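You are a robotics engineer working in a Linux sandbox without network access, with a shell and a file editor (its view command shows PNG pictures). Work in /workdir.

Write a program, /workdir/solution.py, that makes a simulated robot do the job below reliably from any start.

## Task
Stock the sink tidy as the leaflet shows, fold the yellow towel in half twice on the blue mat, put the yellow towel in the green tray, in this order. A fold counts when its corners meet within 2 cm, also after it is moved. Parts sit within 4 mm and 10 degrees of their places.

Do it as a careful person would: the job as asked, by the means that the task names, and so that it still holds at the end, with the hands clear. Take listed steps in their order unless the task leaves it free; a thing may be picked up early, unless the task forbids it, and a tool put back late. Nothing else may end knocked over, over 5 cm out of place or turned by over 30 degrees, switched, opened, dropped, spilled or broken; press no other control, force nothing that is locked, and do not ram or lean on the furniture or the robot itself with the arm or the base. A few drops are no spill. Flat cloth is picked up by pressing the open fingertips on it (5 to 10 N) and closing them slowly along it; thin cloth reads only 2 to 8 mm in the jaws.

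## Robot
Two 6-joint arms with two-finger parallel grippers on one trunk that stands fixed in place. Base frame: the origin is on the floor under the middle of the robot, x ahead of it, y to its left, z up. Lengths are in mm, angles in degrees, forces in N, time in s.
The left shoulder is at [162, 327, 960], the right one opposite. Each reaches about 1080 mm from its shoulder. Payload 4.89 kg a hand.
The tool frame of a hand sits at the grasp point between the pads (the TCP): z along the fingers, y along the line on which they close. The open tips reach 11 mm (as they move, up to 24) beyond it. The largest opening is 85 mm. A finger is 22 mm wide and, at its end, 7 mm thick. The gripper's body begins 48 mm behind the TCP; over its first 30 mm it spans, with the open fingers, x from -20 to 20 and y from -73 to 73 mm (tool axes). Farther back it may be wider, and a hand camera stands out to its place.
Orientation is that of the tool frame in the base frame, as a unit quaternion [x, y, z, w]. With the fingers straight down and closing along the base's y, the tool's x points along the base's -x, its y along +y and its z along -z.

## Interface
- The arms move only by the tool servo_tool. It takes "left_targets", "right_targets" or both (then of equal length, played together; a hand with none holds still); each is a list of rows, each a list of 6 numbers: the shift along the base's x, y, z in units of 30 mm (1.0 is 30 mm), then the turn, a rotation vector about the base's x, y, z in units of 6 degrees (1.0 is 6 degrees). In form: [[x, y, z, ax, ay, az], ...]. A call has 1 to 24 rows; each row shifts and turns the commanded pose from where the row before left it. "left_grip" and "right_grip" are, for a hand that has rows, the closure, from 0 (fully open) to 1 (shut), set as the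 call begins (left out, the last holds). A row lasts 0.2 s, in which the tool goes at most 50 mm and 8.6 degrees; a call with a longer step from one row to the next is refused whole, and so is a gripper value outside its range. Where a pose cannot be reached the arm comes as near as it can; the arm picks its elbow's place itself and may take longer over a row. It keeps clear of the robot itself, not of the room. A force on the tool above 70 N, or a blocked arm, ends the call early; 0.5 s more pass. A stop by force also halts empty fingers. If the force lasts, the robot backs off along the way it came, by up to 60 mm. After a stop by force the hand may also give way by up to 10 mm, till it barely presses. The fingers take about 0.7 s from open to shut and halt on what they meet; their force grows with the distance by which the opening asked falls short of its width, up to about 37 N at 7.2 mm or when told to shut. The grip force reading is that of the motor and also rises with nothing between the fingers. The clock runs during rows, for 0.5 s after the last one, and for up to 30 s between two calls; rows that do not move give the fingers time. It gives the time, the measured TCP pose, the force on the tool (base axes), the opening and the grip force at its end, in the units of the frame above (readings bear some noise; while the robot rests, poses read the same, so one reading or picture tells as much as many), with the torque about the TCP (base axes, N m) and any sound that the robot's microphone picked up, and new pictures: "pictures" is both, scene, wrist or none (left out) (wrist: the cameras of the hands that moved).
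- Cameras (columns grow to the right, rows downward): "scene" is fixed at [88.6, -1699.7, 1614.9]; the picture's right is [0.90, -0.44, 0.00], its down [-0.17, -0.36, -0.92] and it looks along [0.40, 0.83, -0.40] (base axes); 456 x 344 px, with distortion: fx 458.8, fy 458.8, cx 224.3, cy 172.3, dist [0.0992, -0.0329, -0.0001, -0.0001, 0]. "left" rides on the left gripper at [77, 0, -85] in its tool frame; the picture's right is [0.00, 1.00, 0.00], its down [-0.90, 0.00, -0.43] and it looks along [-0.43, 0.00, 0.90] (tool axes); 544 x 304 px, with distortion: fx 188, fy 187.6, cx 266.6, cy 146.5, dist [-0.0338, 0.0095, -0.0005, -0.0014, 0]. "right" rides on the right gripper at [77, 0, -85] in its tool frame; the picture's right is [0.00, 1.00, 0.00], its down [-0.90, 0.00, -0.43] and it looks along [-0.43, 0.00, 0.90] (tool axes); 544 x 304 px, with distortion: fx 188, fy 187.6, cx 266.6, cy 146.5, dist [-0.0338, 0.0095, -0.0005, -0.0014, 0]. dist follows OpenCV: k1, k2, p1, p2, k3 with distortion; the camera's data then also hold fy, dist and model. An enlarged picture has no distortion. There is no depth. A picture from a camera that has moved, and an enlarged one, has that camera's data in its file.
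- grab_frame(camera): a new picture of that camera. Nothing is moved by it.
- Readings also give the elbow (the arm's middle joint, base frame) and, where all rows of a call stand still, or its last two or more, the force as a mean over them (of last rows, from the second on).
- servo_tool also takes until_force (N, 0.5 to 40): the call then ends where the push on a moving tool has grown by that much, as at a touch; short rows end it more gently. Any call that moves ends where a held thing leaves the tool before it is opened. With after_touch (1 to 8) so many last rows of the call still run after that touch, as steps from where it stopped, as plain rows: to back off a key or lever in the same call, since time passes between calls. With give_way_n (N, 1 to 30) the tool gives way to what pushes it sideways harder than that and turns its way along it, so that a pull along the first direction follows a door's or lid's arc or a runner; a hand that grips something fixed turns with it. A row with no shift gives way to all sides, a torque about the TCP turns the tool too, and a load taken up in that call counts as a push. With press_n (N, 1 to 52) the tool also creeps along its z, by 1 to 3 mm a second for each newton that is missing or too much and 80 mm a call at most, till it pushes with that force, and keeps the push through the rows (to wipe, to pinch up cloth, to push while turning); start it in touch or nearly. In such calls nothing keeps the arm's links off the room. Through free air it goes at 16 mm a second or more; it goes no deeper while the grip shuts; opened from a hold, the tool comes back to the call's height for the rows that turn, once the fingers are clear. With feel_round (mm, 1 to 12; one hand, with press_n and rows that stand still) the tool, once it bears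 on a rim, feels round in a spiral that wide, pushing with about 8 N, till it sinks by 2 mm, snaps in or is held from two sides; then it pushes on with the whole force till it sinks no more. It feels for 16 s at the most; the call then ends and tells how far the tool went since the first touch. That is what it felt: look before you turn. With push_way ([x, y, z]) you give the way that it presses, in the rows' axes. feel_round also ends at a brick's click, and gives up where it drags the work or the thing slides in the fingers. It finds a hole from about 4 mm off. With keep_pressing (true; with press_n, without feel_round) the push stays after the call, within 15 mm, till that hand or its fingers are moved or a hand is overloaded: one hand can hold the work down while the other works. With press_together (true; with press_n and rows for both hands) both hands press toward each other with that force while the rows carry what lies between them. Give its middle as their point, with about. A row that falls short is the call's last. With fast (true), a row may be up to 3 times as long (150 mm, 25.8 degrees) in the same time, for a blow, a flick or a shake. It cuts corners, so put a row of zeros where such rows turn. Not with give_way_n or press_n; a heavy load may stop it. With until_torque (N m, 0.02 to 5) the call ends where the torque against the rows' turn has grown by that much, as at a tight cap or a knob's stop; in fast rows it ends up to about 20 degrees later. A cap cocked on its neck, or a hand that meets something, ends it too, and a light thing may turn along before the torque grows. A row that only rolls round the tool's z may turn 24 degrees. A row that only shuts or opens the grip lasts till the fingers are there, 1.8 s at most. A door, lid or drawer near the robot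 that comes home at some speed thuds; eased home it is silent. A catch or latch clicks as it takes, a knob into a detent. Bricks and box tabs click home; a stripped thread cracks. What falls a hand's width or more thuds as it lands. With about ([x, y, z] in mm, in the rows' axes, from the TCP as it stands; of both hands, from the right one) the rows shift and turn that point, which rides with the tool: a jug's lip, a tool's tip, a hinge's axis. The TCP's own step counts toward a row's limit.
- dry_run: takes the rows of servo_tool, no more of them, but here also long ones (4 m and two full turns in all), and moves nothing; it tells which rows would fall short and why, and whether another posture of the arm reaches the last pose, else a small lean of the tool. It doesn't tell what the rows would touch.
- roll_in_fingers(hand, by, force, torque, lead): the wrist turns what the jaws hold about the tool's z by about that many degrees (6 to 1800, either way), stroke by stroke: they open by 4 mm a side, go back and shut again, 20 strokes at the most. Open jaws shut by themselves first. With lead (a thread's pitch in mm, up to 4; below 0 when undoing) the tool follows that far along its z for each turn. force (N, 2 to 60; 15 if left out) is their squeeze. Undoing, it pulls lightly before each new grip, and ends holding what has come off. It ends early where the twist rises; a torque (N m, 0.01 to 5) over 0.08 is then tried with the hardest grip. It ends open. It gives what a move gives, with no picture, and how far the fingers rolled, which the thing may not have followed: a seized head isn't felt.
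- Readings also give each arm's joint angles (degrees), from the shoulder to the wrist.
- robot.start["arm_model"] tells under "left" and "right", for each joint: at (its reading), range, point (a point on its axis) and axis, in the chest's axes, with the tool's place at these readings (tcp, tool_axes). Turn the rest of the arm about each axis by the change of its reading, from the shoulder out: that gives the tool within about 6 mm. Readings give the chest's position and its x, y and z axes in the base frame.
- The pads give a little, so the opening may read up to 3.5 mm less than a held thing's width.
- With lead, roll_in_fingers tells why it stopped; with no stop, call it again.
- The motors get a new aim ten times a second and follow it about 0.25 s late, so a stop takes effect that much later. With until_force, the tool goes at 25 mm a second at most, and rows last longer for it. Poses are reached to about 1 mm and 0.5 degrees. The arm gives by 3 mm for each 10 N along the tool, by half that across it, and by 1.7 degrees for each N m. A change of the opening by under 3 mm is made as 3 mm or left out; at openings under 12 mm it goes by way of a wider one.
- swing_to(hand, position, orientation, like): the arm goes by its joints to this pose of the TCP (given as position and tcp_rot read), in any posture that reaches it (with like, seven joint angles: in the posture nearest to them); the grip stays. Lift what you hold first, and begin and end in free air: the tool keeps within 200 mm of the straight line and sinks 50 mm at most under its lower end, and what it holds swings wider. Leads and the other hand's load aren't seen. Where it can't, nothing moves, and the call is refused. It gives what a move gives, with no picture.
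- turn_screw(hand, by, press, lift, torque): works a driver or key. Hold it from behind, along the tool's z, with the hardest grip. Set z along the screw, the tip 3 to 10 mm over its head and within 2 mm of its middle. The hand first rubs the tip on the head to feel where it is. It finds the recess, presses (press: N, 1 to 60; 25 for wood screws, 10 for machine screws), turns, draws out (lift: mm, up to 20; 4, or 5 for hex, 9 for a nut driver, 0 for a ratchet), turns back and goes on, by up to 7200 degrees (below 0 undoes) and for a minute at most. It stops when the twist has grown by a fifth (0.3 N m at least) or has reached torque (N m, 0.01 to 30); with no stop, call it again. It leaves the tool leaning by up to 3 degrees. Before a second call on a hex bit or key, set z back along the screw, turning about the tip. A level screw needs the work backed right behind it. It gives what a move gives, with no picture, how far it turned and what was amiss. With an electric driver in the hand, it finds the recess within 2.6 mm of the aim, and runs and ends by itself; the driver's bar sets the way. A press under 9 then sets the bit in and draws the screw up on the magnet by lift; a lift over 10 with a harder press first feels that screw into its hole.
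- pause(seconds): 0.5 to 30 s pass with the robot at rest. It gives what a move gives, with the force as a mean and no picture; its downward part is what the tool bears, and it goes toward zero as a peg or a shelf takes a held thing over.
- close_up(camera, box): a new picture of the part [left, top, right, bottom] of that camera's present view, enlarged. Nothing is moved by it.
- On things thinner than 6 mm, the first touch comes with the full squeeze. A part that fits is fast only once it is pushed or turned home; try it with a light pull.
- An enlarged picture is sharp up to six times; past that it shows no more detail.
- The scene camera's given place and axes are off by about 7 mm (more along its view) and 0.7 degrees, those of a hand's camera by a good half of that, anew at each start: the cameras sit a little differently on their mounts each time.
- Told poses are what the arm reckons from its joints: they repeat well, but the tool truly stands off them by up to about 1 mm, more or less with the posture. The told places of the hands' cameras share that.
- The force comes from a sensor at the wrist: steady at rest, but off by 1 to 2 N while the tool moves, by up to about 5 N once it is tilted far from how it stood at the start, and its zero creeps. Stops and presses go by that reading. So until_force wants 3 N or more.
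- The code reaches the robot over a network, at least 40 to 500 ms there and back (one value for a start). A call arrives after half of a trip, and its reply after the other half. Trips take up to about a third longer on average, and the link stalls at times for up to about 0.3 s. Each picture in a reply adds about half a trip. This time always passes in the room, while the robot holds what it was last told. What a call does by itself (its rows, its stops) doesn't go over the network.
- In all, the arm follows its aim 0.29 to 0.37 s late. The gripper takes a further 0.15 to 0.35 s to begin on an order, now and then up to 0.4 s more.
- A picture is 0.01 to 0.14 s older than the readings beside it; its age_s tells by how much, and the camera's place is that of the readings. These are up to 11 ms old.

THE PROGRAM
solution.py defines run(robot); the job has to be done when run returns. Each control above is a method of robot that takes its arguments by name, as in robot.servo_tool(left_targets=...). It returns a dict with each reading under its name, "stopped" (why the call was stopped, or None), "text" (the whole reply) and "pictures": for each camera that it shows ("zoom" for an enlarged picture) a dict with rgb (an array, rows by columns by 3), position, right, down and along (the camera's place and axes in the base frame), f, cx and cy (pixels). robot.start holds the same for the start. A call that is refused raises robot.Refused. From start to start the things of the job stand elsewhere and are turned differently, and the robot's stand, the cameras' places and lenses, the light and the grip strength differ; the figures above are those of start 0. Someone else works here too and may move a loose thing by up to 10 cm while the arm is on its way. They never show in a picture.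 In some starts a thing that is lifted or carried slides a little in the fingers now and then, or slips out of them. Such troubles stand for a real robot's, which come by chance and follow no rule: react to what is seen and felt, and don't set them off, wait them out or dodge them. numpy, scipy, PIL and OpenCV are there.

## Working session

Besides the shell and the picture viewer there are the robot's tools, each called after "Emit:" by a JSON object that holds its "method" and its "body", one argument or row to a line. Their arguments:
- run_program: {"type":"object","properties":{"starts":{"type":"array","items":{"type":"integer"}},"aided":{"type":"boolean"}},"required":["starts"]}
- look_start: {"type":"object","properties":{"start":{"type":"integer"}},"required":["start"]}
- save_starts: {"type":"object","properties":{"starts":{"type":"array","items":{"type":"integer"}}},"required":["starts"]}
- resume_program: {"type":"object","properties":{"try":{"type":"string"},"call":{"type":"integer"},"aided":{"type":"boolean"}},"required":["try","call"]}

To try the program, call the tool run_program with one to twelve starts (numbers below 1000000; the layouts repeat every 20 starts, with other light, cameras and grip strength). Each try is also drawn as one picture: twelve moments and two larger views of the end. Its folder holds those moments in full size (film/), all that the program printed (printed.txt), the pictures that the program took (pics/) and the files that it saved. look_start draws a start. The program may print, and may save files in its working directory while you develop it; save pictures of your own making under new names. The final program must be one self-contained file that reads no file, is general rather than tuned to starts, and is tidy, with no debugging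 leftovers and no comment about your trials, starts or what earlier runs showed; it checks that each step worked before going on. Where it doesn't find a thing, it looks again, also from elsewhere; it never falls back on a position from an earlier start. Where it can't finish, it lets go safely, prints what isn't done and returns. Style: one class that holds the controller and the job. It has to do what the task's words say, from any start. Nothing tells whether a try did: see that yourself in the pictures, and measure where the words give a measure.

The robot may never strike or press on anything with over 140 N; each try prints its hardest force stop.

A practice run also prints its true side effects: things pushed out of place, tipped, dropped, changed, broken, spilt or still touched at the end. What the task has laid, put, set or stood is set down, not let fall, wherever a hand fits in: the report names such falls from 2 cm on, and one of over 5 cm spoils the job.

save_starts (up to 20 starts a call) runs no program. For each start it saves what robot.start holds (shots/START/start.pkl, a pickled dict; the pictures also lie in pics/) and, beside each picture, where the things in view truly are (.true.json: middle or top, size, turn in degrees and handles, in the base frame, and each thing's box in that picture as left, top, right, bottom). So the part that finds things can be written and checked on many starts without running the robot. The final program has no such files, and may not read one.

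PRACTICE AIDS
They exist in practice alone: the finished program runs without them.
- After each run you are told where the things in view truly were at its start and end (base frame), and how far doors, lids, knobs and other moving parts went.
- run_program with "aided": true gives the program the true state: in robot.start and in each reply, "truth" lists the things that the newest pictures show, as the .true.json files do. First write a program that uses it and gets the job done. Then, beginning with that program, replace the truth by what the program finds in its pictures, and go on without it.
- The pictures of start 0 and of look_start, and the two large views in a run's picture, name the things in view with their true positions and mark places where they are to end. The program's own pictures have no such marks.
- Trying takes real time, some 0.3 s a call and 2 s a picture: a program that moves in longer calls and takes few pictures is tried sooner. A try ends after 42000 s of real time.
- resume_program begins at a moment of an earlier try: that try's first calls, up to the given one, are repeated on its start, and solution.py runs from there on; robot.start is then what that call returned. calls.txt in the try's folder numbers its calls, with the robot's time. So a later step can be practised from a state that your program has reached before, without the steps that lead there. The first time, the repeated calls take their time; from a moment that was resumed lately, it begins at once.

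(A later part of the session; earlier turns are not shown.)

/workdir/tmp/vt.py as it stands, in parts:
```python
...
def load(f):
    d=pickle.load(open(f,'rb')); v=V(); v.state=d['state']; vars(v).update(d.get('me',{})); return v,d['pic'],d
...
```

```bash
cd /workdir && cat dev4.py && cat src/towel.py
```

```text
from dev3 import *
class Bench(Aided):
    def squeeze(s,poses,op=40,force=8,shift=None,tag='',pics=False):
        "poses: hand -> pose of the tips' middle on the mat"
        up=lambda dz:{h:[q+[0,0,dz,0,0,0]] for h,q in poses.items()}
        s.move({h:up(60)[h]+up(22)[h] for h in poses},gap=op,rest=1)
        s.move(up(0),step=10)
        s.servo(press_n=force,**{h+'_targets':STILL*3 for h in poses})
        z0=[round(s.where(h)[2]-TABLE,1) for h in poses]
        if pics:
            for h in poses: s.pic(h,tag+'on'+h[0],[190,150,344,260])
        n=int(op/4); o={h+'_grip':1 for h in poses}
        for h in poses: o[h+'_targets']=[[*(np.array(shift[h])/30/n),0,0,0,0]]*n if shift and h in shift else STILL*2
        t=s.state['t']; s.servo(press_n=force,**o)
        print(tag,'z',z0,'dt',round(s.state['t']-t,1),[(s.state[h+'_finger_gap'],s.state[h+'_grasp_force']) for h in poses],end=' ')
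        s.move({h:[s.where(h)+[0,0,5,0,0,0]] for h in poses},gap=0,rest=2)
        print([(s.state[h+'_finger_gap']) for h in poses])
    def low_(s,xy,yaw,pitch=0,roll=(0,0)):
        a=s.heading(yaw); p=np.radians(pitch)
        return s.pose(xy,TABLE+5+11*abs(np.sin(p)),yaw,a*pitch+roll)
    def view(s,xy,name,h=240):
        s.rest('left'); s.follow([{'right':(s.pose(xy,TABLE+h,0,(-12,0)),AHEAD)}],gap=85,rest=1); return s.pic('right',name)
    def errs(s,tag):
        c=s.C; sp=max(np.linalg.norm(u-v) for u in c for v in c); print(tag,I(c-[0,0,740]),'spread',round(sp),s.open,'t',s.state['t'])
    def place1(s,back=(28,28),lean=15,H=9):
        c=s.pic('scene','s'); s.top=np.argsort(-c[:,2])[:2]; s.top=s.top[np.argsort(-c[s.top,1])]; s.low=3-s.top
        T=c[s.low,:2]; s.half=(s.where('left')[1]-s.where('right')[1])/2
        e=s.unit(T[0]-T[1]); n=np.array([e[1],-e[0]]); m=T.mean(0)
        f=lambda dx,z,l:{h:(s.pose(m+e*s.half*SIDE[h]+n*(dx+back[i]),TABLE+z,s.YAWS[h]+s.bearing(n),n*l),n) for i,h in enumerate(HANDS)}
        s.follow([f(165,185,5),f(90,110,lean),f(18,35,lean),f(0,H,lean)],step=22)
        s.servo(**{h+'_targets':STILL*2 for h in HANDS},**{h+'_grip':1-36/85 for h in HANDS})
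        s.move({h:[s.where(h)+[0,0,25,0,0,0],s.where(h)+[0,0,70,0,0,0]] for h in HANDS},step=16)
        c=s.view(m+n*120,'fold1'); print('FOLD1',I(c[s.top]-c[s.low]),s.open)
    def frame(s):
        c=s.C; a,b=c[s.low[0],:2],c[s.low[1],:2]; e=s.unit(a-b); n=np.array([e[1],-e[0]]); short=(c[s.top,:2]-c[s.low,:2]).mean(0)@n
        return (a+b)/2,e,n,short,193+short/2
    def crease2(s,op=44,force=10,pitch=16,near=5,far=14):
        m,e,n,short,depth=s.frame(); yaw=s.bearing(n)
        P={'left':s.low_(m+n*(near+11*np.cos(np.radians(pitch))),yaw,pitch),'right':s.low_(m+n*(depth-far),yaw,0)}
        s.move({'right':[P['right']+[0,0,110,0,0,0]]},gap=op)
        s.squeeze(P,op,force,tag='F2',pics=True)
        q={h:s.where(h) for h in HANDS}; s.q2=q; s.e,s.nn=e,n
        f=lambda d,z,l=0:{h:[np.r_[q[h][:2]+e*d,TABLE+z,q[h][3],q[h][4:]+e*l]] for h in HANDS}; s.f=f
        s.move(f(0,60),step=15); s.pic('left','up_l'); s.pic('right','up_r')
        s.move(f(0,150),step=20,rest=2); s.pic('left','hang_l'); s.pic('scene','s'); s.errs('hang')
    def lay2(s,lean=30):
        f=s.f; W=[f(70,150),f(68,135),f(40,118,5),f(-15,75,lean/2),f(-80,28,lean),f(-100,14,lean)]
        s.move({h:[w[h][0] for w in W] for h in HANDS},step=20)
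        s.servo(**{h+'_targets':STILL*2 for h in HANDS},**{h+'_grip':1-24/85 for h in HANDS})
        s.move({h:[s.where(h)+[*(-s.e*15),28,0,0,0],s.where(h)+[*(-s.e*25),80,0,0,0]] for h in HANDS},step=16)
        s.view(s.q2['right'][:2]-s.nn*50,'fold2',200); s.errs('FOLD2')
    def init1(s):
        s.spot=np.array([575,-10.]); s.state.update(s.robot.pause(seconds=0.5)); c=s.pic('scene','s'); s.top=np.array([2,3]); s.low=np.array([1,0])
    def probe(s,hand,P,op,force,tag,shift=None,h=55,back=True):
        c0=s.pic('scene','s').copy(); s.squeeze({hand:P},op,force,{hand:shift} if shift is not None else None,tag=tag)
        c1=s.pic('scene','s').copy(); q=s.where(hand); s.move({hand:[q+[0,0,h,0,0,0]]},step=15); c=s.pic(hand,tag)
        print('   closed',I((c1-c0)[:,:2]),'lifted',I((c-c0)[:,:2]),'gap',s.state[hand+'_finger_gap'])
        if back:
            s.move({hand:[q+[0,0,2,0,0,0]]},step=20); s.servo(**{hand+'_targets':STILL*3,hand+'_grip':1-op/85}); s.move({hand:[q+[0,0,50,0,0,0]]},step=20)
            c=s.pic(hand,tag+'b'); print('   after',I((c-c0)[:,:2]))
    def edge(s,G,stages,force=6,tag='',pics=True,lean=np.zeros(2)):
        "G: hand->(outer finger's inner face point, inward, yaw); stages: [(gap, roll, which finger stays)]"
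        op,roll,_=stages[0]; P={h:s.pose(p+u*op/2+lean*8/max(12,np.linalg.norm(lean)),TABLE+3+11*np.sin(np.radians(np.linalg.norm(lean))),yaw,u*roll+lean) for h,(p,u,yaw) in G.items()}
        up=lambda dz:{h:[q+[0,0,dz,0,0,0]] for h,q in P.items()}
        s.move({h:up(70)[h]+up(20)[h] for h in P},gap=op,rest=1); s.move(up(0),step=10)
        def show(t): (print if t in ('on','up') else s.say)(tag,t,[(round(float(s.where(h)[2]-TABLE),1),s.state[h+'_finger_gap'],s.state[h+'_grasp_force'],round(s.state[h+'_ft_force'][2],1),round(float(np.cross(s.state[h+'_wrist_torque'],UP)[:2]@G[h][1]),2)) for h in P],round(s.state['t'],1))
        f0={h:s.state[h+'_ft_force'][2] for h in P}
        for k in range(3):
            s.servo(press_n=force,**{h+'_targets':STILL*3 for h in P})
            if min(s.state[h+'_ft_force'][2] for h in P)>force*0.55: break
        show('on')
        for g,r,stay in stages[1:]:
            n=max(2,int((op-g)/4)); o={}
            for h,(p,u,yaw) in G.items():
                turn=np.array([u[1],-u[0],0])*(r-roll); sh=np.r_[u*((op-max(g,3))/2*stay-TIP*np.radians(r-roll)),0]
                o[h+'_targets']=[[*(sh/30/n),*(turn/6/n)]]*n; o[h+'_grip']=1-g/85
            s.servo(press_n=force,**o); op,roll=g,r; show(g)
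            if pics and g:
                for h in P: s.pic(h,f'{tag}{g}{h[0]}',[190,150,344,260])
        s.move({h:[s.where(h)+[0,0,4,0,0,0]] for h in P},gap=0,rest=2); show('up')
    def pairs(s,G,tag):
        s.move({h:[s.where(h)+[*(G[h][1]*15),50,0,0,0]] for h in G},step=15); c=s.pic('scene','s')
        for h in G:
            i=HANDS.index(h); s.pic(h,tag+'L'+h[0],[170,110,364,250]); print('  ',h,s.state[h+'_finger_gap'],'bottom',s.intool(h,c[s.low[i]]),'top',s.intool(h,c[s.top[i]]))
    def crease3(s,op=36,off=0):
        m,e,n,short,depth=s.frame(); yaw=s.bearing(n); s.e,s.nn=e,n
        s.move({'right':[s.pose(m+n*(depth+40)-e*120,TABLE+130,yaw)]},gap=44)
        s.edge({'left':(m-n*4+e*off,n,yaw-90)},[(op,5.5,0),(op-15,8,1),(0,14,0)],tag='H',pics=False)
        s.squeeze({'right':s.pose(m+n*(depth-11),TABLE+4,yaw)},40,6,tag='C')
        q={h:s.where(h) for h in HANDS}; s.q2=q
        s.f=f=lambda d,z,l=0:{h:[np.r_[q[h][:2]+e*d,TABLE+z,q[h][3],q[h][4:]+e*l]] for h in HANDS}
        s.move(f(0,70),step=15); s.pic('right','up_r')
        s.move(f(0,155),step=20,rest=2); s.pic('right','hang_r'); s.errs('hang')
    def carry2(s,p,u,stages=((44,6,0),(26,8,1),(0,10,0)),H=165):
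        yaw=s.bearing(u)-90; s.edge({'right':(p-u*4,u,yaw)},stages,tag='K',pics=False)
        q=s.where('right'); s.move({'right':[q+[*(u*25),60,0,0,0],s.pose(q[:2]+u*55,TABLE+H,yaw)]},step=20,rest=2); s.pic('scene','flag'); s.errs('flag')
        s.pic('left','flagl')
        c,ty=s.tray; w=s.heading(ty); w=w*np.sign(w@[1,1] if s.short else w[1]); y2=s.bearing(w)-90
        W=lambda d,z,l:{'right':(s.pose(c+w*d,TABLE+z,y2,w*l),w)}
        s.follow([W(30,H+15,30)],step=30,rest=2); s.pic('scene','over'); s.errs('over')
        s.follow([W(38,135,30),W(20,118,30),W(-20,75,30),W(-62,36,30),W(-72,22,30)],step=18)
        s.servo(right_targets=STILL*2,right_grip=1-24/85); q=s.where('right')
        s.move({'right':[q+[*(-w*12),28,0,0,0],q+[*(-w*25),90,0,0,0]]},step=16)
        s.follow([{'right':(s.pose(c-[40,30],TABLE+200,0),None)}],gap=85,rest=1); s.pic('right','end'); s.errs('END')
    def lay3(s):
        f=s.f; W=[f(-62,150),f(-60,135),f(-35,118),f(20,75),f(80,28),f(92,13)]
        s.move({h:[w[h][0] for w in W] for h in HANDS},step=22)
        s.servo(**{h+'_targets':STILL*2 for h in HANDS},**{h+'_grip':1-24/85 for h in HANDS})
        s.move({h:[s.where(h)+[*(s.e*5),28,0,0,0],s.where(h)+[*(s.e*15),90,0,0,0]] for h in HANDS},step=22)
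        s.view(s.q2['right'][:2]-s.nn*50,'fold2',200); s.errs('FOLD2')
    def stack(s,stages=((56,5,0),(32,8,1),(0,12,0)),H=265):
        c=s.C[:,:2]; u=s.unit(s.nn*0.8+s.e*0.6); v=np.array([-u[1],u[0]]); p=u*((c@u).min()-3)+v*((c@v).max()+(c@v).min())/2
        yaw=s.jaw_yaw(u,0); s.edge({'right':(p,u,yaw)},stages,tag='K',pics=False)
        q=s.where('right'); s.move({'right':[q+[*(u*10),50,0,0,0]]},step=20); s.pic('right','kup',[170,110,364,250]); print([s.intool('right',x) for x in s.C])
        s.move({'right':[s.pose(q[:2]+u*45,TABLE+150,yaw),s.pose(q[:2]+u*110,TABLE+H,yaw)]},step=30,rest=2); s.pic('scene','flag'); s.errs('flag')
        c,ty=s.tray; a=s.heading(ty+90); w=s.unit(a*0.8+np.array([a[1],-a[0]])*-0.6)
        w=w*np.sign(w@s.unit(c-[60,-420])); y2=yaw+(s.bearing(w)-s.bearing(u)+180)%360-180; print('w',w,y2)
        W=lambda d,z,l:{'right':(s.pose(c+w*d,TABLE+z,y2,w*l),None)}
        s.follow([W(90,H,0)],step=30,rest=2); s.pic('scene','over')
        s.follow([W(100,215,0),W(65,190,5),W(0,125,10),W(-70,50,15),W(-92,20,15)],step=22)
        s.servo(right_targets=STILL*2,right_grip=1-18/85); q=s.where('right')
        s.move({'right':[q+[0,0,30,0,0,0],q+[0,0,90,0,0,0]]},step=16)
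        s.follow([{'right':(s.pose(c+[0,0],TABLE+230,0),None)}],gap=85,rest=1); s.pic('right','end'); s.errs('END')
    def cone(s,var):
        x,y=s.spot; c=s.pic('scene','s')
        u=s.heading(-15 if s.short else -105); v=s.heading(-105 if s.short else 165)
        s.follow([{'left':(s.pose((x+20,y+210),TABLE+210,-90,(0,-35)),None)}],gap=85)
        if var%2: b=s.unit(u+v); G=(c[1,:2]-b*2,b,s.jaw_yaw(b,20)); op=42
        else: G=(c[1,:2]+v*12-u*4,u,s.jaw_yaw(u,30)); op=36
        P=s.fit({'right':(s.pose(G[0]+G[1]*op/2,TABLE+5,G[2]),s.heading(G[2]))},op)['right']; print('pitch',I(P[4:]))
        s.edge({'right':G},[(op,2.5,0),(op-16,4,1),(0,8,0)],tag='A',pics=False,lean=P[4:])
        q=s.where('right'); R=lambda dx,h,yaw: {'right':(s.pose((x+dx,y-20),TABLE+h,yaw),None)}
        s.follow([{'right':(q+[0,0,80,0,0,0],None)},{'right':(s.pose((q[:2]+s.spot+[100,0])/2,TABLE+330,q[3]),None)}],step=40)
        for k,yaw in enumerate((-130,-70,-10,50,110,170)):
            s.follow(([R(150,400,yaw-40)] if k else [])+[R(40,495,yaw)],step=45,rest=4); c=s.pic('scene','s'); p=s.where('right')[:3]
            if s.state['right_finger_gap']<0.4: print('lost'); return
            print(k,'gap',s.state['right_finger_gap'],[(round(s.bearing(c[i]-p)),round(np.hypot(*(c[i]-p)[:2])),round(c[i,2]-p[2])) for i in (0,2,3)],s.intool('right',c[1]))
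            W=[(40,452),(120,410),(200,345),(270,260)] if var//2%2 else [(40,440),(75,395),(150,320),(260,230)]
            s.follow([R(dx,h,yaw) for dx,h in W],step=30,rest=1)
            s.pic('left',f'trail{k}',[130,20,414,200])
from motion import *

WIDTH, LENGTH = 290.0, 392.0
AHEAD, LEFT = np.array([1.0, 0.0]), np.array([0.0, 1.0])


class Towel:
    def jaw_yaw(self, inward, near):
        """The yaw nearest to `near` at which the jaws close along `inward`."""
        return (self.bearing(inward) - near) % 180 - 90 + near

    def rest(self, hand):
        """Takes an empty hand out of the way."""
        now = self.where(hand)
        spot = self.pose((self.spot[0] - 90, self.spot[1] + 330 * SIDE[hand]), 1060, -60 * SIDE[hand])
        self.follow([{hand: (np.r_[now[:2], max(now[2], 900), now[3:]], None)}, {hand: (spot, None)}])

    def pinch_poses(self, grips, opening, roll):
        wishes = {}
        for hand, (edge, inward, yaw, pitch) in grips.items():
            middle = edge + inward * (opening / 2 - self.outside)
            ahead = self.heading(yaw)
            wishes[hand] = (self.pose(middle, TABLE + 4, yaw, inward * roll + ahead * pitch), ahead)
        poses = self.fit(wishes, opening)
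        for hand, q in poses.items():
            ahead = wishes[hand][1]
            pitch = np.radians(q[4:] @ ahead)
            q[:3] += np.r_[ahead * 8 * np.clip(pitch * 5, -1, 1), 11 * abs(np.sin(pitch))]
        return poses

    def pinch(self, grips, opening=36.0, roll=2.5, force=7):
        """Pinches up cloth for {hand: (point on its edge, inward direction, yaw, pitch)}: the outer finger pushes
        the edge up against the inner one, which stays where it is. Returns the hands that hold nothing."""
        poses = self.pinch_poses(grips, opening, roll)
        lift = lambda dz: {hand: [q + [0, 0, dz, 0, 0, 0]] for hand, q in poses.items()}
        self.move({hand: lift(60)[hand] + lift(22)[hand] for hand in poses}, gap=opening, rest=1)
        self.move(lift(0), step=10)
        self.servo(press_n=force, **{hand + "_targets": STILL * 3 for hand in grips})
        count = int(opening / 4)
        order = {hand + "_grip": 1 for hand in grips}
        for hand, (_, inward, _, _) in grips.items():
            order[hand + "_targets"] = [[*(inward * opening / 2 / 30 / count), 0, 0, 0, 0]] * count
        self.servo(press_n=force, **order)
        if min(self.state[hand + "_grasp_force"] for hand in grips) < 15:
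            self.move({hand: [self.where(hand) + [0, 0, 4, 0, 0, 0]] for hand in grips}, gap=0, rest=3)
        return [hand for hand in grips if self.state[hand + "_finger_gap"] < 0.4]

    def let_go(self, wipes):
        """Opens each hand a little, strokes the pinched cloth out along its wipe and lifts."""
        self.servo(**{hand + "_targets": STILL for hand in wipes}, **{hand + "_grip": 1 - 20 / 85 for hand in wipes})
        ways = {}
        for hand, wipe in wipes.items():
            q = self.where(hand) + [*wipe, 0, 0, 0, 0]
            ways[hand] = [q, q + [0, 0, 25, 0, 0, 0], q + [0, 0, 70, 0, 0, 0]]
        self.move(ways, step=16)

    def both(self, x, height, half, yaws, y=None, lean=0.0):
        y = self.spot[1] if y is None else y
        return {hand: (self.pose((x, y + half * SIDE[hand]), TABLE + height, yaws[hand], (lean, 0)), AHEAD) for hand in HANDS}

    def stretch(self, x, height, start, end, yaws):
        """Lifts the towel between the hands and parts them till it is taut. Returns half the distance."""
        now = {hand: (self.where(hand) + [0, 0, 60, 0, 0, 0], None) for hand in HANDS}
        self.follow([now, self.both(x, height, start / 2, yaws)], step=40, rest=2)
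        ways = {hand: [self.where(hand) + [0, SIDE[hand] * (end - start) / 2, 0, 0, 0, 0]] for hand in HANDS}
        self.move(ways, step=4, until_force=4)
        return (self.where("left")[1] - self.where("right")[1]) / 2

    def lay_tail(self, half, yaws):
        """Draws the hanging towel forward so that its lower half lies flat from the work spot on."""
        x = self.spot[0] - 18
        self.follow([self.both(x, 420, half, yaws)], rest=2)
        self.follow([self.both(x + dx, height, half, yaws) for dx, height in ((10, 390), (110, 325), (225, 200))],
                    step=25, rest=1)
```

View /workdir/start0/pics/000_scene.png

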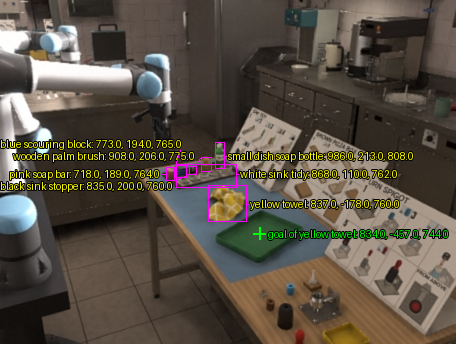

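```bash
cd /workdir && cat dev3.py && cat tmp/vt.py && cat tmp/om.py && ls runs | tr '\n' ' '
```

```text
import sys; sys.path[:0]=['/workdir','/workdir/src']
from motion import *
from towel import *
import pickle,cv2,time
from devlib import index
I=lambda a: np.round(a).astype(int).tolist()
LAY=pickle.load(open('/workdir/tmp/layouts.pkl','rb'))
def rect(c,yaw,s):
    R=Rot.from_euler('z',yaw,degrees=True).as_matrix()[:2,:2]
    return np.array([c[:2]+R@[i*s[0]/2,j*s[1]/2] for i,j in ((-1,-1),(1,-1),(1,1),(-1,1))])
class Aided(Motion,Towel):
    outside=5
    def __init__(s,robot,n=None):
        s.robot=robot; s.state=dict(robot.start); s.k=0; s.log=open('log.txt','w')
        if n is None:
            T={t['name']:t for t in robot.start['truth']}
            n=min(range(20),key=lambda n:sum(np.linalg.norm(np.array(T[k].get('centre',T[k].get('top')))-v.get('centre',v.get('top'))) for k,v in LAY[n].items() if k in T and k!='yellow towel'))
        s.n=n; L=s.L=LAY[n]; s.short=n in(3,6,18); t=L['white sink tidy']; ax=s.heading(t['yaw']+90); c=np.array(t['centre'][:2]); side=-s.heading(t['yaw'])
        g=L['linen tray']; s.tray=(np.array(g['top'][:2]),g['yaw']); b=np.array(L['small dish soap bottle']['centre'][:2])
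        s.blocks={'tray':(c+side*50,t['yaw'],(190,330),752),'tidy':(c+side*40,t['yaw'],(150,290),808),'bottle':(b-side*46,t['yaw'],(140,50),874),'green':(s.tray[0],g['yaw'],(205,270),768)}
        mc,back=(np.array([715,10.]),LEFT) if s.short else (np.array([860,0.]),AHEAD)
        for i,(v,h) in enumerate(((185,60),(210,120),(240,190),(270,270))): s.blocks[i]=(mc+back*(v+150),s.bearing(back),(300,960 if s.short else 2000),740+h)
        if s.short: s.spot=np.array([630,-72.])
        else:
            br=rect(c+side*50,t['yaw'],(190,330)); gr=rect(s.tray[0],g['yaw'],(205,270))
            def pts(r): P=np.vstack([np.linspace(r[i],r[i-1],30) for i in range(4)]); return P[P[:,0]<850]
            hi,lo=pts(br)[:,1].min(),pts(gr)[:,1].max(); s.spot=np.array([636,max((hi+lo)/2,hi-185)])
    def say(s,*a): print(*a,file=s.log,flush=True)
    def move(s,ways,step=46,gap=None,**k):
        P=s.spread(ways,step); n=len(next(iter(P.values()))); g=gap if gap is not None else 30
        w=[(h[0],I([x.min() for x in s.room(h,P[h],g)])) for h in P]; ap=s.apart(*[P[h] if h in P else np.repeat(s.where(h)[None],n,0) for h in HANDS],g).min()
        r=Motion.move(s,ways,step,gap,**k); e=[round(np.linalg.norm((s.where(h)-ways[h][-1])[:3])) for h in ways]
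        s.say('  mv t',s.state['t'],{h[0]:I(ways[h][-1]) for h in ways},w,'apart',round(ap),'err',e,'gap',[s.state[h+'_finger_gap'] for h in HANDS],r or '')
        if r and 'as much' not in r: print('STOP',s.state['t'],r[:90])
        return r
    def pic(s,cam,name,box=None):
        r=s.robot.grab_frame(camera=cam) if box is None else s.robot.close_up(camera=cam,box=box); p=r['pictures'][cam if box is None else 'zoom']
        s.k+=1; name=f'{s.k:02d}_{name}'
        cv2.imwrite(name+'.png',p['rgb'][:,:,::-1]); pickle.dump({'pic':p,'state':{k:v for k,v in s.state.items() if k not in('pictures','arm_model')},'truth':r.get('truth')},open(name+'.pkl','wb'))
        for t in r.get('truth') or []:
            if t['name']=='yellow towel': s.C=np.array(t['own_corners']); s.open=t['lies_open']; s.say(name,I(s.C),s.open); return s.C
        s.say(name,'towel not in view'); return s.pic('scene',name[3:]) if cam!='scene' else s.C
    def intool(s,h,c):
        q=s.where(h); return I(s.rotation(q).inv().apply(c-q[:3]))
    def over(s,targets,name,height=130):
        now={h:(np.r_[s.where(h)[:2],max(s.where(h)[2],TABLE+height),s.where(h)[3:]],None) for h in targets}
        s.follow([now,{h:(s.pose(xy,TABLE+height,yaw),None) for h,(xy,yaw) in targets.items()}],gap=36,rest=1)
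        for h in targets: c=s.pic(h,name+h[0])
        return c
    def grab(s,grips,tag,**k):
        miss=s.pinch(grips,**k); print(tag,[s.state[h+'_finger_gap'] for h in grips],end=' ')
        if miss:
            s.let_go({h:np.zeros(2) for h in miss})
        return miss
    def corner_pair(s):
        x,y=s.spot; c=s.pic('scene','s')
        s.rest('left')
        bis=s.heading(-60 if s.short else -150); yaw=s.jaw_yaw(bis,20)
        s.over({'right':(c[1,:2],yaw)},'heap')
        u=s.heading(-15 if s.short else -105); v=s.heading(-105 if s.short else 165)
        if s.grab({'right':(c[1,:2]+v*12,u,s.jaw_yaw(u,30),0)},'A'): return
        q=s.where('right'); R=lambda dx,dy,h,yaw=q[3]: {'right':(s.pose((x+dx,y+dy),TABLE+h,yaw),None)}
        s.follow([{'right':(q+[0,0,80,0,0,0],None)},{'right':(s.pose((q[:2]+s.spot+[100,0])/2,TABLE+330,q[3]),None)},R(15,-20,505,0)],step=40,rest=4)
        s.pic('scene','hangA')
        s.follow([R(25,-20,470,0),R(120,-25,410,0),R(200,-30,330,0)],step=25)
        for k in range(3):
            c=s.pic('scene','s'); c=s.over({'left':(c[3,:2],90 if 0 else -90)},'trail'); u=s.unit(s.where('right')[:2]-c[3,:2]); print('trail',I(c[3]),end=' ')
            if not s.grab({'left':(c[3,:2],u,s.jaw_yaw(u,-90),0)},'C',opening=40): break
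        else: return
        yaws={'left':-90,'right':90} if s.var%2 else {'left':-175+15,'right':0}
        now={'left':(s.where('left')+[0,40,120,0,0,0],None),'right':(s.where('right')+[-40,-80,0,0,0,0],None)}
        s.follow([now])
        half=s.stretch(x+5,290,400,500,yaws); c=s.pic('scene','diag'); print('diag',round(2*half),I(c[0]),I(c[2]),end=' '); half-=5
        s.follow([s.both(x+dx,h,half,yaws) for dx,h in ((5,260),(15,232),(75,190),(135,125))],step=25)
        s.pic('left','Wl'); s.pic('right','Wr')
        s.follow([{'right':(s.pose((x+150,y-130),TABLE+40,yaws['right']),None)}],step=30); s.let_go({'right':np.zeros(2)})
        for k in range(3):
            c=s.pic('scene','s'); c=s.over({'right':(c[2,:2],90)},'W'); print('W',I(c[2]),I(c[0]),end=' ')
            v=s.unit(s.where('left')[:2]-c[2,:2]); u=np.array([v[1],-v[0]])
            if not s.grab({'right':(c[2,:2]+v*12,u,s.jaw_yaw(u,60),0)},'D'): break
        else: return
        s.follow([{'left':(s.where('left')+[-40,-30,60,0,0,0],None),'right':(s.where('right')+[10,-70,120,0,0,0],None)}])
        return True
    YAWS={'left':-90,'right':90}
    def hang_lay(s,tag):
        half=s.stretch(s.spot[0]-18,420,240,310,s.YAWS); c=s.pic('scene','hang'); top=np.argsort(-c[:,2])[:2]; top=top[np.argsort(-c[top,1])]
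        print('\n'+tag,'taut',round(2*half),s.intool('left',c[top[0]]),s.intool('right',c[top[1]]),end=' '); half-=3
        s.lay_tail(half,s.YAWS); s.pic('left','taill'); c=s.pic('right','tailr'); low=np.array([3-i for i in top])
        print('tail',I(c[low]-np.r_[s.spot,740]),round(np.linalg.norm(c[low[0]]-c[low[1]])),end=' ')
        s.top,s.low,s.half=top,low,half; return c[low,:2]
    def regrasp(s):
        s.follow([s.both(s.spot[0]+250,30,s.half,s.YAWS)],step=30); s.let_go({h:np.zeros(2) for h in HANDS})
        hs=list(HANDS); c=s.C
        for k in range(3):
            c=s.over({h:(c[s.low[HANDS.index(h)],:2],s.YAWS[h]) for h in hs},'rg'); T=dict(zip(HANDS,c[s.low,:2])); e=s.unit(T['left']-T['right']); n=np.array([e[1],-e[0]])
            hs=s.grab({h:(T[h]-e*SIDE[h]*13,n,s.jaw_yaw(n,s.YAWS[h]),0) for h in hs},'rg')
            if not hs: return True
    def fold1(s,T,back=30,lean=20,H=9,wipe=30):
        e=s.unit(T[0]-T[1]); n=np.array([e[1],-e[0]]); m=T.mean(0)
        f=lambda dx,z,l:{h:(s.pose(m+e*s.half*SIDE[h]+n*(dx+back),TABLE+z,s.YAWS[h]+s.bearing(n),n*l),n) for h in HANDS}
        s.follow([f(165,185,5),f(90,110,lean),f(18,35,lean),f(0,H,lean)],step=22)
        c=s.pic('scene','down'); print('\ndown',I(c[s.top]-c[s.low]),end=' ')
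        s.let_go({h:-n*wipe for h in HANDS})
        c=s.over({h:(T[i],s.YAWS[h]) for i,h in enumerate(HANDS)},'f1'); print('FOLD1',I(c[s.top]-c[s.low]),s.open,end=' ')
        s.rest('left'); s.follow([{'right':(s.pose(m+n*120,TABLE+240,0,(-12,0)),AHEAD)}],gap=85,rest=1); return s.pic('right','fold1')
    def fold2(s,roll=4,opening=40,wipe=32,back=33,H=12):
        c=s.C; a,b=c[s.low[0],:2],c[s.low[1],:2]; e=s.unit(a-b); n=np.array([e[1],-e[0]]); W=np.linalg.norm(a-b); yaw=s.bearing(n)
        off=(c[s.top[1],:2]-b); b2=b+n*max(0,off@n)+e*min(0,off@e); depth=190+(c[s.top,:2]-c[s.low,:2]).mean(0)@n/2
        G={'left':(b2+n*13,e,yaw,24),'right':(b+n*(depth-18),e,yaw,0)}
        P=s.pinch_poses(G,opening,roll); s.move({'right':[P['right']+[0,0,100,0,0,0]]},gap=opening); s.move({h:[P[h]+[0,0,100,0,0,0]] for h in HANDS},gap=opening,rest=1)
        s.pic('left','p2l'); s.pic('right','p2r'); print()
        if s.grab(G,'F2',opening=opening,roll=roll,force=8): return
        q={h:s.where(h) for h in HANDS}; D=(a-q['left'][:2])@e-back
        f=lambda d,z,l:{h:(q[h]+[*(e*d),z,0,*(-e*l)],n) for h in HANDS}
        s.follow([f(8,30,4)],step=15); c=s.pic('scene','up2'); print('bottom',s.intool('left',c[s.low[1]]),'top',s.intool('left',c[s.top[1]]),end=' ')
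        s.follow([f(D/2,D/2-8,8),f(D-18,35,14),f(D,H-2,14)],step=22)
        s.let_go({h:e*wipe for h in HANDS}); s.rest('left')
        s.follow([{'right':(s.pose(a-e*70+n*120,TABLE+200,0,(-12,0)),AHEAD)}],gap=85,rest=1); c=s.pic('right','fold2')
        s.e,s.nn=e,n; return s.spreadof('FOLD2')
    def spreadof(s,tag):
        c=s.C; sp=round(max(np.linalg.norm(u-v) for u in c for v in c)); print(tag,I(c[[s.top[0],s.top[1],s.low[1]]]-c[s.low[0]]),'spread',sp,s.open,'t',s.state['t'],end=' '); return sp
    def carry(s,roll=5):
        e,n=s.e,s.nn; k=s.C[:,:2].mean(0); g=k-e*146+n*95; yaw=s.bearing(n); print()
        s.over({'right':(g,yaw)},'p3')
        if s.grab({'right':(g,e,yaw,0)},'carry',opening=48,roll=roll,force=9): return
        c,ty=s.tray; d=s.heading(ty) ; q=s.where('right'); end=c+d*42; y2=ty+90
        if s.short: d=-e; end=q[:2]+[40,-100]; y2=0; c=end-d*42
        W=lambda p,z,yw:{'right':(s.pose(p,TABLE+z,yw),None)}
        s.follow([W(q[:2]-e*10,45,yaw),W(c-d*130,50,(yaw+y2)/2),W(c-d*60,50,y2),W(end-d*15,35,y2),W(end,16,y2)],step=18)
        s.let_go({'right':d*30}); s.follow([{'right':(s.pose(c+[25,0],TABLE+220,0,(-12,0)),AHEAD)}],gap=85,rest=1); s.pic('right','end'); s.spreadof('END')
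import sys; sys.path[:0]=['/workdir','/workdir/src']
from sight import *
import pickle,glob
np.set_printoptions(precision=1,suppress=True,linewidth=170)
L=pickle.load(open('/workdir/tmp/layouts.pkl','rb'))
class V(Motion,Sight):
    def snap(s,picture,outline,put,start,spans,**k):
        r=Sight.snap(s,picture,outline,put,start,spans,**k); s.drawn=s.project(picture,put(outline[0],np.array([r[0]]))[0]); return r
def load(f):
    d=pickle.load(open(f,'rb')); v=V(); v.state=d['state']; vars(v).update(d.get('me',{})); return v,d['pic'],d
def draw(p,px,sc=2,im=None):
    if im is None: im=cv2.resize(p['rgb'][:,:,::-1],None,fx=sc,fy=sc,interpolation=cv2.INTER_CUBIC)
    for u in px: cv2.circle(im,tuple(np.round(((u+0.5)*sc-0.5)*8).astype(int).tolist()),4,(0,0,255),-1,cv2.LINE_AA,3)
    return im
def mont(ims,cols,out='/workdir/tmp/m.png'):
    H=max(i.shape[0] for i in ims);W=max(i.shape[1] for i in ims); M=np.zeros(((len(ims)+cols-1)//cols*H,cols*W,3),np.uint8)
    for k,i in enumerate(ims): M[k//cols*H:k//cols*H+i.shape[0],k%cols*W:k%cols*W+i.shape[1]]=i
    cv2.imwrite(out,M)
import sys,glob,pickle,cv2,numpy as np
sys.path.insert(0,'/workdir')
from devlib import *
# om.py run starts names cols cx(or auto) half scale
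run,starts,names,cols,half,sc=sys.argv[1:7]; half=int(half); sc=float(sc); tiles=[]
for s in starts.split(','):
    for n in names.split(','):
        k=0
        if ':' in n: n,k=n.split(':'); k=int(k)
        g=sorted(glob.glob(f'runs/{run}_start{s}/[0-9]*_{n}.pkl'),key=lambda f:int(f.split('/')[-1].split('_')[0]))
        N=int(2*half/sc)
        if not len(g)>k>=-len(g): tiles.append(np.zeros((N,N,3),np.uint8)); continue
        D=pickle.load(open(g[k],'rb')); T=[t for t in D['truth'] or [] if t['name']=='yellow towel']
        if not T: tiles.append(np.zeros((N,N,3),np.uint8)); continue
        C=np.array(T[0]['own_corners']); low=C[C[:,2]<790] if (C[:,2]<790).any() else C; c=(low[:,:2].min(0)+low[:,:2].max(0))/2+([float(sys.argv[7]),float(sys.argv[8])] if len(sys.argv)>7 else 0)
        o=np.ascontiguousarray(ortho(D['pic'],c,half,742,sc)[:,:,::-1])
        for i,p in enumerate(C):
            if p[2]<790:
                u=(int((c[1]+half-p[1])/sc),int((c[0]+half-p[0])/sc)); cv2.circle(o,u,2,(0,0,255),-1); cv2.putText(o,f'{i}'+(f'+{int(p[2]-741)}' if p[2]>744 else ''),(u[0]+4,u[1]+14),0,0.45,(255,0,255),1)
        cv2.putText(o,f'{s} {n}',(2,12),0,0.45,(0,0,0),2); cv2.putText(o,f'{s} {n}',(2,12),0,0.45,(255,255,255),1); tiles.append(o)
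cols=int(cols)
while len(tiles)%cols: tiles.append(tiles[0]*0)
cv2.imwrite('tmp/m.png',np.vstack([np.hstack(tiles[i:i+cols]) for i in range(0,len(tiles),cols)]))
002_start17 003_start17 004_start17 005_start17 006_start18 006_start3 006_start6 007_start23 007_start26 007_start38 007_start43 007_start46 007_start58 007_start63 007_start66 007_start78 007_start83 007_start86 007_start98 008_start18 008_start23 008_start3 008_start38 008_start43 008_start58 008_start63 008_start78 009_start18 009_start23 009_start3 009_start38 009_start43 009_start58 009_start63 009_start78 009_start83 010_start103 010_start23 010_start3 010_start43 010_start63 010_start83 011_start103 011_start18 011_start23 011_start3 011_start38 011_start43 011_start63 011_start83 012_start3 013_start23 013_start3 014_start0 014_start1 015_start0 015_start1 015_start11 015_start14 015_start15 015_start16 015_start2 015_start3 015_start4 015_start5 015_start6 015_start7 016_start3 017_start3 018_start3 019_start3 020_start3 021_start3 022_start0 022_start1 022_start11 022_start14 022_start15 022_start16 022_start2 022_start3 022_start4 022_start5 022_start6 022_start7 023_start0 023_start1 023_start10 023_start14 023_start2 023_start3 023_start5 023_start6 024_start120 024_start121 024_start122 024_start123 024_start126 024_start130 024_start134 024_start135 025_start121 025_start123 026_start121 026_start123 027_start121 027_start123 028_start140 028_start141 028_start142 028_start143 028_start144 028_start145 028_start146 028_start147 028_start148 028_start149 029_start140 029_start144 029_start148 
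```

```bash
cd /workdir && ls runs/019_start3 runs/021_start3 runs/016_start3 | grep -v png | tr '\n' ' '; python tmp/om.py 021 3 fold2,end 2 150 0.6; cp tmp/m.png tmp/m1.png; python tmp/om.py 016 3 fold1 1 200 0.8 0 0; cp tmp/m.png tmp/m2.png; python - <<'E'
import cv2,numpy as np
a=cv2.imread('/workdir/tmp/m1.png');b=cv2.imread('/workdir/tmp/m2.png');cv2.imwrite('/workdir/tmp/m.png',np.hstack([b,a]))
E
```

```text
runs/016_start3: 01_s.pkl 02_fold1.pkl 03_F2onl.pkl 04_F2onr.pkl 05_up_l.pkl 06_up_r.pkl 07_hang_l.pkl 08_s.pkl 09_fold2.pkl calls.txt film log.txt pics printed.txt solution.py  runs/019_start3: 01_s.pkl 02_up_r.pkl 03_hang_r.pkl 04_fold2.pkl calls.txt film log.txt pics printed.txt solution.py  runs/021_start3: 01_s.pkl 02_up_r.pkl 03_hang_r.pkl 04_fold2.pkl 05_kup.pkl 06_flag.pkl 07_over.pkl 08_end.pkl calls.txt film log.txt pics printed.txt solution.py 
```

View /workdir/tmp/m.png

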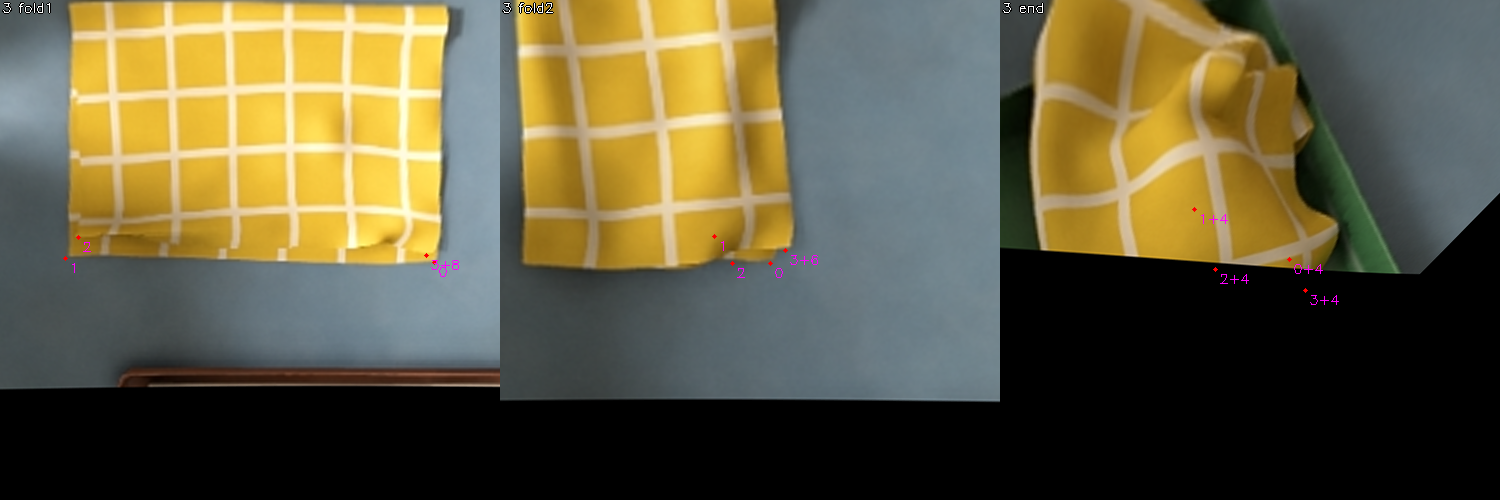

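```bash
cd /workdir && python - <<'E'
import pickle,glob
f=sorted(glob.glob('shots/*/start.pkl'))[0]; d=pickle.load(open(f,'rb'))
for h in ('left','right'):
    m=d['arm_model'][h]
    print(h,{k:(v if k!='joints' else [(j['at'],j['range']) for j in v]) for k,v in m.items()} if isinstance(m,dict) else m)
E
cat tmp/fake.py; cat devlib.py | grep -n "def index" -A12; for s in 0 3 11; do cat runs/022_start$s/printed.txt | head -12; done
```

```text
left {'at': [-47.63, -17.79, 0.0, 112.55, 94.86, 89.99, -47.59], 'range': [[-170.0, 170.0], [-95.0, 112.0], [0.0, 0.0], [2.0, 164.0], [-66.0, 273.0], [-170.0, 170.0], [-175.0, 175.0]], 'point': [[60.0, 420.0, 0.0], [162.0, 327.0, 0.0], [162.0, 327.0, 0.0], [-22.3, 319.3, 404.7], [240.9, 608.0, 372.1], [334.8, 522.4, 372.1], [402.3, 596.4, 272.3]], 'axis': [[0.0, 0.0, -1.0], [-0.7388, 0.6739, 0.0], [0.0, 0.0, 0.0], [-0.7388, 0.6739, 0.0], [0.7388, -0.6739, 0.0], [0.6739, 0.7388, 0.0017], [-0.0013, -0.0012, 1.0]], 'slides': [False, False, False, False, False, False, False], 'tcp': [402.5, 596.5, 130.3], 'tool_axes': [[-1.0, -0.0007, -0.0013], [-0.0007, 1.0, 0.0012], [0.0013, 0.0012, -1.0]]}
right {'at': [6.2, 3.47, 0.0, 96.44, 99.86, 90.0, 6.2], 'range': [[-170.0, 170.0], [-95.0, 112.0], [0.0, 0.0], [2.0, 164.0], [-66.0, 273.0], [-170.0, 170.0], [-175.0, 175.0]], 'point': [[60.0, -420.0, 0.0], [45.1, -282.8, 0.0], [45.1, -282.8, 0.0], [84.8, -410.3, 424.2], [468.7, -368.6, 356.8], [455.0, -242.3, 356.8], [554.3, -231.5, 256.7]], 'axis': [[0.0, 0.0, 1.0], [-0.108, 0.9942, 0.0], [0.0, 0.0, 0.0], [-0.108, 0.9942, 0.0], [0.108, -0.9942, 0.0], [-0.9942, -0.108, 0.0009], [-0.0009, -0.0001, -1.0]], 'slides': [False, False, False, False, False, False, False], 'tcp': [554.2, -231.5, 114.7], 'tool_axes': [[-1.0, 0.0, 0.0009], [0.0, 1.0, -0.0001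], [-0.0009, -0.0001, -1.0]]}
# kinematic dry check of dev3 paths with a fake robot
import sys; sys.path.insert(0,'/workdir')
from dev3 import *
import os; os.chdir('/workdir/tmp')
class R: start={}
class F(Aided):
    def where(s,h): return s.Q[h].copy()
    def servo(s,**k): return {'stopped':None}
    def move(s,ways,step=46,gap=None,until_force=None,**k):
        if until_force: ways={h:[s.Q[h]+(w[0]-s.Q[h])*.5] for h,w in ways.items()}
        P=s.spread(ways,step); n=len(next(iter(P.values()))); g=gap if gap is not None else 30
        w=[(h[0],I([x.min() for x in s.room(h,P[h],g)])) for h in P]; ap=s.apart(*[P[h] if h in P else np.repeat(s.where(h)[None],n,0) for h in HANDS],g).min()
        if min(min(x[1]) for x in w)<3 or ap<5: s.bad.append((s.stage,{h[0]:I(ways[h][-1]) for h in ways},w,round(ap)))
        for h in ways: s.Q[h]=np.array(ways[h][-1])
    def pic(s,cam,name,box=None):
        s.stage=name if name!='s' else s.stage; x,y=s.spot; C=s.C
        if name=='hangA': C[3]=[x+20,y-20,741]
        if name=='diag': C[2]=[x+20,y+70,741]
        if name=='hang': C[:]=[[x,y-145,741],[x,y+145,741],[x,y+145,1100],[x,y-145,1100]]
        if name=='down': C[:,2]=741
        return C
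    def grab(s,g,tag,**k): s.pinch(g,**k); return []
import io,contextlib
for n in map(int,sys.argv[1:]):
  for var in (0,1):
    d=F(R,n); d.var=var; d.bad=[]; d.stage='0'; d.open=0; d.C=np.array(LAY[n]['yellow towel']['own_corners']); d.Q={h:d.pose((550,300*SIDE[h]),1060) for h in HANDS}
    d.state={h+k:v for h in HANDS for k,v in (('_finger_gap',2),('_grasp_force',30))}; d.state['t']=0
    with contextlib.redirect_stdout(io.StringIO()):
        d.corner_pair(); d.hang_lay(''); d.regrasp(); T=d.hang_lay(''); d.fold1(T); d.fold2(); d.C[:,:2]=T[0]; d.carry()
    print(n,var,I(d.spot))
    for b in d.bad:
        if var==0 or b[0] in('traill','diag','Wr'): print('    ',*b)
82:def index():
83-    import os
84-    for i in range(100):
85-        try:
86-            os.close(os.open(f'/workdir/tmp/idx/{i}',os.O_CREAT|os.O_EXCL)); return i
87-        except FileExistsError: pass
88-def unit(a): return np.array([np.cos(np.radians(a)),np.sin(np.radians(a)),0])
89-Z=[[0]*6]
90-
91-def ortho(p,c,half,z=741,s=1.0):
92-    "top view, rows = -x (far is up), columns = -y"
93-    n=int(2*half/s); i,j=np.mgrid[:n,:n]
94-    X=np.c_[c[0]+half-i.ravel()*s,c[1]+half-j.ravel()*s,np.full(n*n,z)]
var 0
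pitch [8, -2]
A on [(0.5, 36.9, 0.7, 4.7, 0.07)] 9.7
A up [(2.3, 2.9, 6.7, 0.8, 0.09)] 14.5
0 gap 2.9 [(58, 17, -247), (-54, 93, -371), (152, 54, -451)] [-8, 0, 2]
1 gap 2.9 [(-17, 51, -240), (12, 82, -372), (174, 49, -449)] [-6, 1, 2]
2 gap 2.9 [(-1, 28, -243), (114, 70, -373), (-155, 48, -467)] [-6, 1, 2]
3 gap 2.9 [(81, 21, -242), (172, 74, -373), (-86, 54, -454)] [-5, 0, 2]
4 gap 2.9 [(-171, 39, -243), (-139, 88, -371), (2, 54, -456)] [-4, 1, 1]
5 gap 2.9 [(-165, 30, -241), (-98, 75, -374), (51, 45, -453)] [-3, 0, 2]
var 0
pitch [1, 4]
A on [(0.7, 36.4, 1.1, 7.4, 0.19)] 10.8
A up [(3.3, 2.4, 11.6, 0.3, 0.07)] 17.2
0 gap 2.4 [(4, 44, -244), (-46, 84, -373), (179, 52, -451)] [-12, 0, 1]
1 gap 2.4 [(43, 52, -240), (-11, 72, -372), (-142, 68, -447)] [-11, 0, 1]
2 gap 2.4 [(-129, 4, -239), (58, 80, -373), (-94, 48, -445)] [-10, 1, 0]
3 gap 2.4 [(-124, 22, -239), (110, 91, -371), (-90, 57, -444)] [-8, 1, 1]
4 gap 2.4 [(-61, 16, -241), (155, 94, -372), (-26, 45, -446)] [-8, 1, 1]
5 gap 2.8 [(37, 17, -240), (-146, 85, -374), (53, 47, -446)] [-6, 1, 1]
var 0
pitch [8, -2]
A on [(1.4, 36.0, 0.4, 6.3, -0.05)] 8.6
A up [(3.1, 2.9, 7.8, 0.9, -0.08)] 13.2
0 gap 2.9 [(46, 21, -247), (-36, 92, -372), (-167, 44, -452)] [-8, 0, 2]
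1 gap 2.4 [(15, 67, -238), (37, 97, -371), (-139, 42, -451)] [-7, 0, 2]
2 gap 2.9 [(16, 32, -243), (123, 70, -373), (-112, 42, -455)] [-6, 0, 2]
3 gap 2.9 [(80, 24, -243), (-179, 73, -373), (-62, 54, -453)] [-5, 0, 2]
4 gap 2.9 [(-163, 72, -239), (-138, 94, -370), (19, 58, -452)] [-5, 0, 2]
5 gap 2.4 [(-129, 49, -243), (-82, 73, -375), (70, 55, -452)] [-4, 1, 2]
```

```bash
cd /workdir && ls runs/023_start0/*.pkl runs/028_start141/*.pkl | head -40; python - <<'E'
import pickle,numpy as np
L=pickle.load(open('tmp/layouts.pkl','rb'))
print(L[0].keys()); print(L[0]['linen tray']); print(L[0]['yellow towel'])
for n in range(20):
    t=L[n]['white sink tidy']; g=L[n]['linen tray']; C=np.array(L[n]['yellow towel']['own_corners'])
    print(n,'tidy',np.round(t['centre'][:2]),round(t['yaw']),'green',np.round(g['top'][:2]),round(g['yaw']),'c1',np.round(C[1]))
E
```

```text
runs/023_start0/nearz.pkl
runs/023_start0/openl.pkl
runs/023_start0/openr.pkl
runs/023_start0/partz.pkl
runs/023_start0/shutl.pkl
runs/023_start0/shutr.pkl
runs/023_start0/sidez.pkl
runs/023_start0/sv0l.pkl
runs/023_start0/sv0r.pkl
runs/023_start0/sv1l.pkl
runs/023_start0/sv1r.pkl
runs/023_start0/top.pkl
runs/023_start0/topz.pkl
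runs/028_start141/001_calibratel.pkl
runs/028_start141/002_surveyl.pkl
runs/028_start141/003_calibrater.pkl
runs/028_start141/004_surveyr.pkl
runs/028_start141/005_surveyl.pkl
runs/028_start141/006_surveyr.pkl
runs/028_start141/007_calibratel.pkl
runs/028_start141/008_overviewl.pkl
runs/028_start141/009_takel.pkl
runs/028_start141/010_putl.pkl
runs/028_start141/011_seatedl.pkl
runs/028_start141/012_takel.pkl
runs/028_start141/013_calibratel.pkl
runs/028_start141/014_overviewl.pkl
runs/028_start141/015_takel.pkl
runs/028_start141/016_putl.pkl
runs/028_start141/017_seatedl.pkl
runs/028_start141/018_takel.pkl
runs/028_start141/019_putl.pkl
runs/028_start141/020_seatedl.pkl
runs/028_start141/021_takel.pkl
runs/028_start141/022_putl.pkl
runs/028_start141/023_seatedl.pkl
runs/028_start141/024_takel.pkl
runs/028_start141/025_putl.pkl
runs/028_start141/026_seatedl.pkl
dict_keys(['white sink tidy', 'small dish soap bottle', 'wooden palm brush', 'black sink stopper', 'blue scouring block', 'pink soap bar', 'yellow towel', 'blue mat', 'linen tray'])
{'name': 'linen tray', 'top': [834.0, -457.0, 744.0], 'size': [199.0, 264.0], 'yaw': -68.0}
{'name': 'yellow towel', 'centre': [837.0, -178.0, 760.0], 'corners': [[734.0, -278.0, 741.0], [833.0, -290.0, 763.0], [948.0, -95.0, 742.0], [823.0, -68.0, 741.0]], 'top_z': 803.0, 'own_corners': [[784.0, -105.0, 743.0], [948.0, -95.0, 742.0], [913.0, -183.0, 767.0], [741.0, -262.0, 741.0]], 'lies_open': 0.25, 'box': [-21, 203, 73, 253]}
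0 tidy [868. 110.] -85 green [ 834. -457.] -68 c1 [948. -95. 742.]
1 tidy [856. 110.] -91 green [ 806. -458.] -75 c1 [948. -94. 742.]
2 tidy [844. 131.] -101 green [ 798. -419.] -96 c1 [948. -94. 742.]
3 tidy [442. -69.] 0 green [1021.   18.] 26 c1 [645.  98. 742.]
4 tidy [815.  54.] -89 green [ 854. -522.] -90 c1 [ 948. -145.  742.]
5 tidy [838.  20.] -87 green [ 819. -536.] -114 c1 [ 948. -194.  742.]
6 tidy [424.  12.] 9 green [966. -46.] -3 c1 [645.  98. 742.]
7 tidy [795. 109.] -93 green [ 922. -434.] -69 c1 [948. -94. 742.]
8 tidy [788.  99.] -90 green [ 801. -553.] -67 c1 [948. -94. 742.]
9 tidy [825. 176.] -85 green [ 814. -485.] -88 c1 [948. -45. 742.]
10 tidy [835.  69.] -86 green [ 768. -581.] -95 c1 [ 948. -144.  742.]
11 tidy [829. 105.] -84 green [ 792. -416.] -105 c1 [948. -95. 742.]
12 tidy [805. 155.] -85 green [ 903. -399.] -106 c1 [948. -45. 742.]
13 tidy [800. 115.] -92 green [ 801. -421.] -111 c1 [948. -95. 742.]
14 tidy [871. 230.] -77 green [ 859. -405.] -85 c1 [948.   5. 742.]
15 tidy [804. 208.] -97 green [ 882. -304.] -114 c1 [948.   5. 742.]
16 tidy [842.  25.] -79 green [ 815. -530.] -87 c1 [ 948. -194.  742.]
17 tidy [820. 161.] -84 green [ 872. -385.] -85 c1 [948. -45. 742.]
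18 tidy [431.  -6.] 3 green [1.025e+03 1.000e+00] -13 c1 [645.  98. 742.]
19 tidy [811. 200.] -92 green [ 846. -406.] -83 c1 [948.   5. 742.]
```

```bash
cd /workdir && cat tmp/pm.py; python tmp/pm.py 3 0.95 runs/023_start0/sv1r.pkl runs/023_start3/sv1r.pkl runs/023_start14/sv1r.pkl runs/023_start0/sv1l.pkl runs/023_start3/sv1l.pkl runs/023_start0/top.pkl
```

```text
from vt import *
ims=[]
for f in sys.argv[3:]:
    v,p,d=load(f); ims.append(draw(p,[],float(sys.argv[2])))
mont(ims,int(sys.argv[1]))
```

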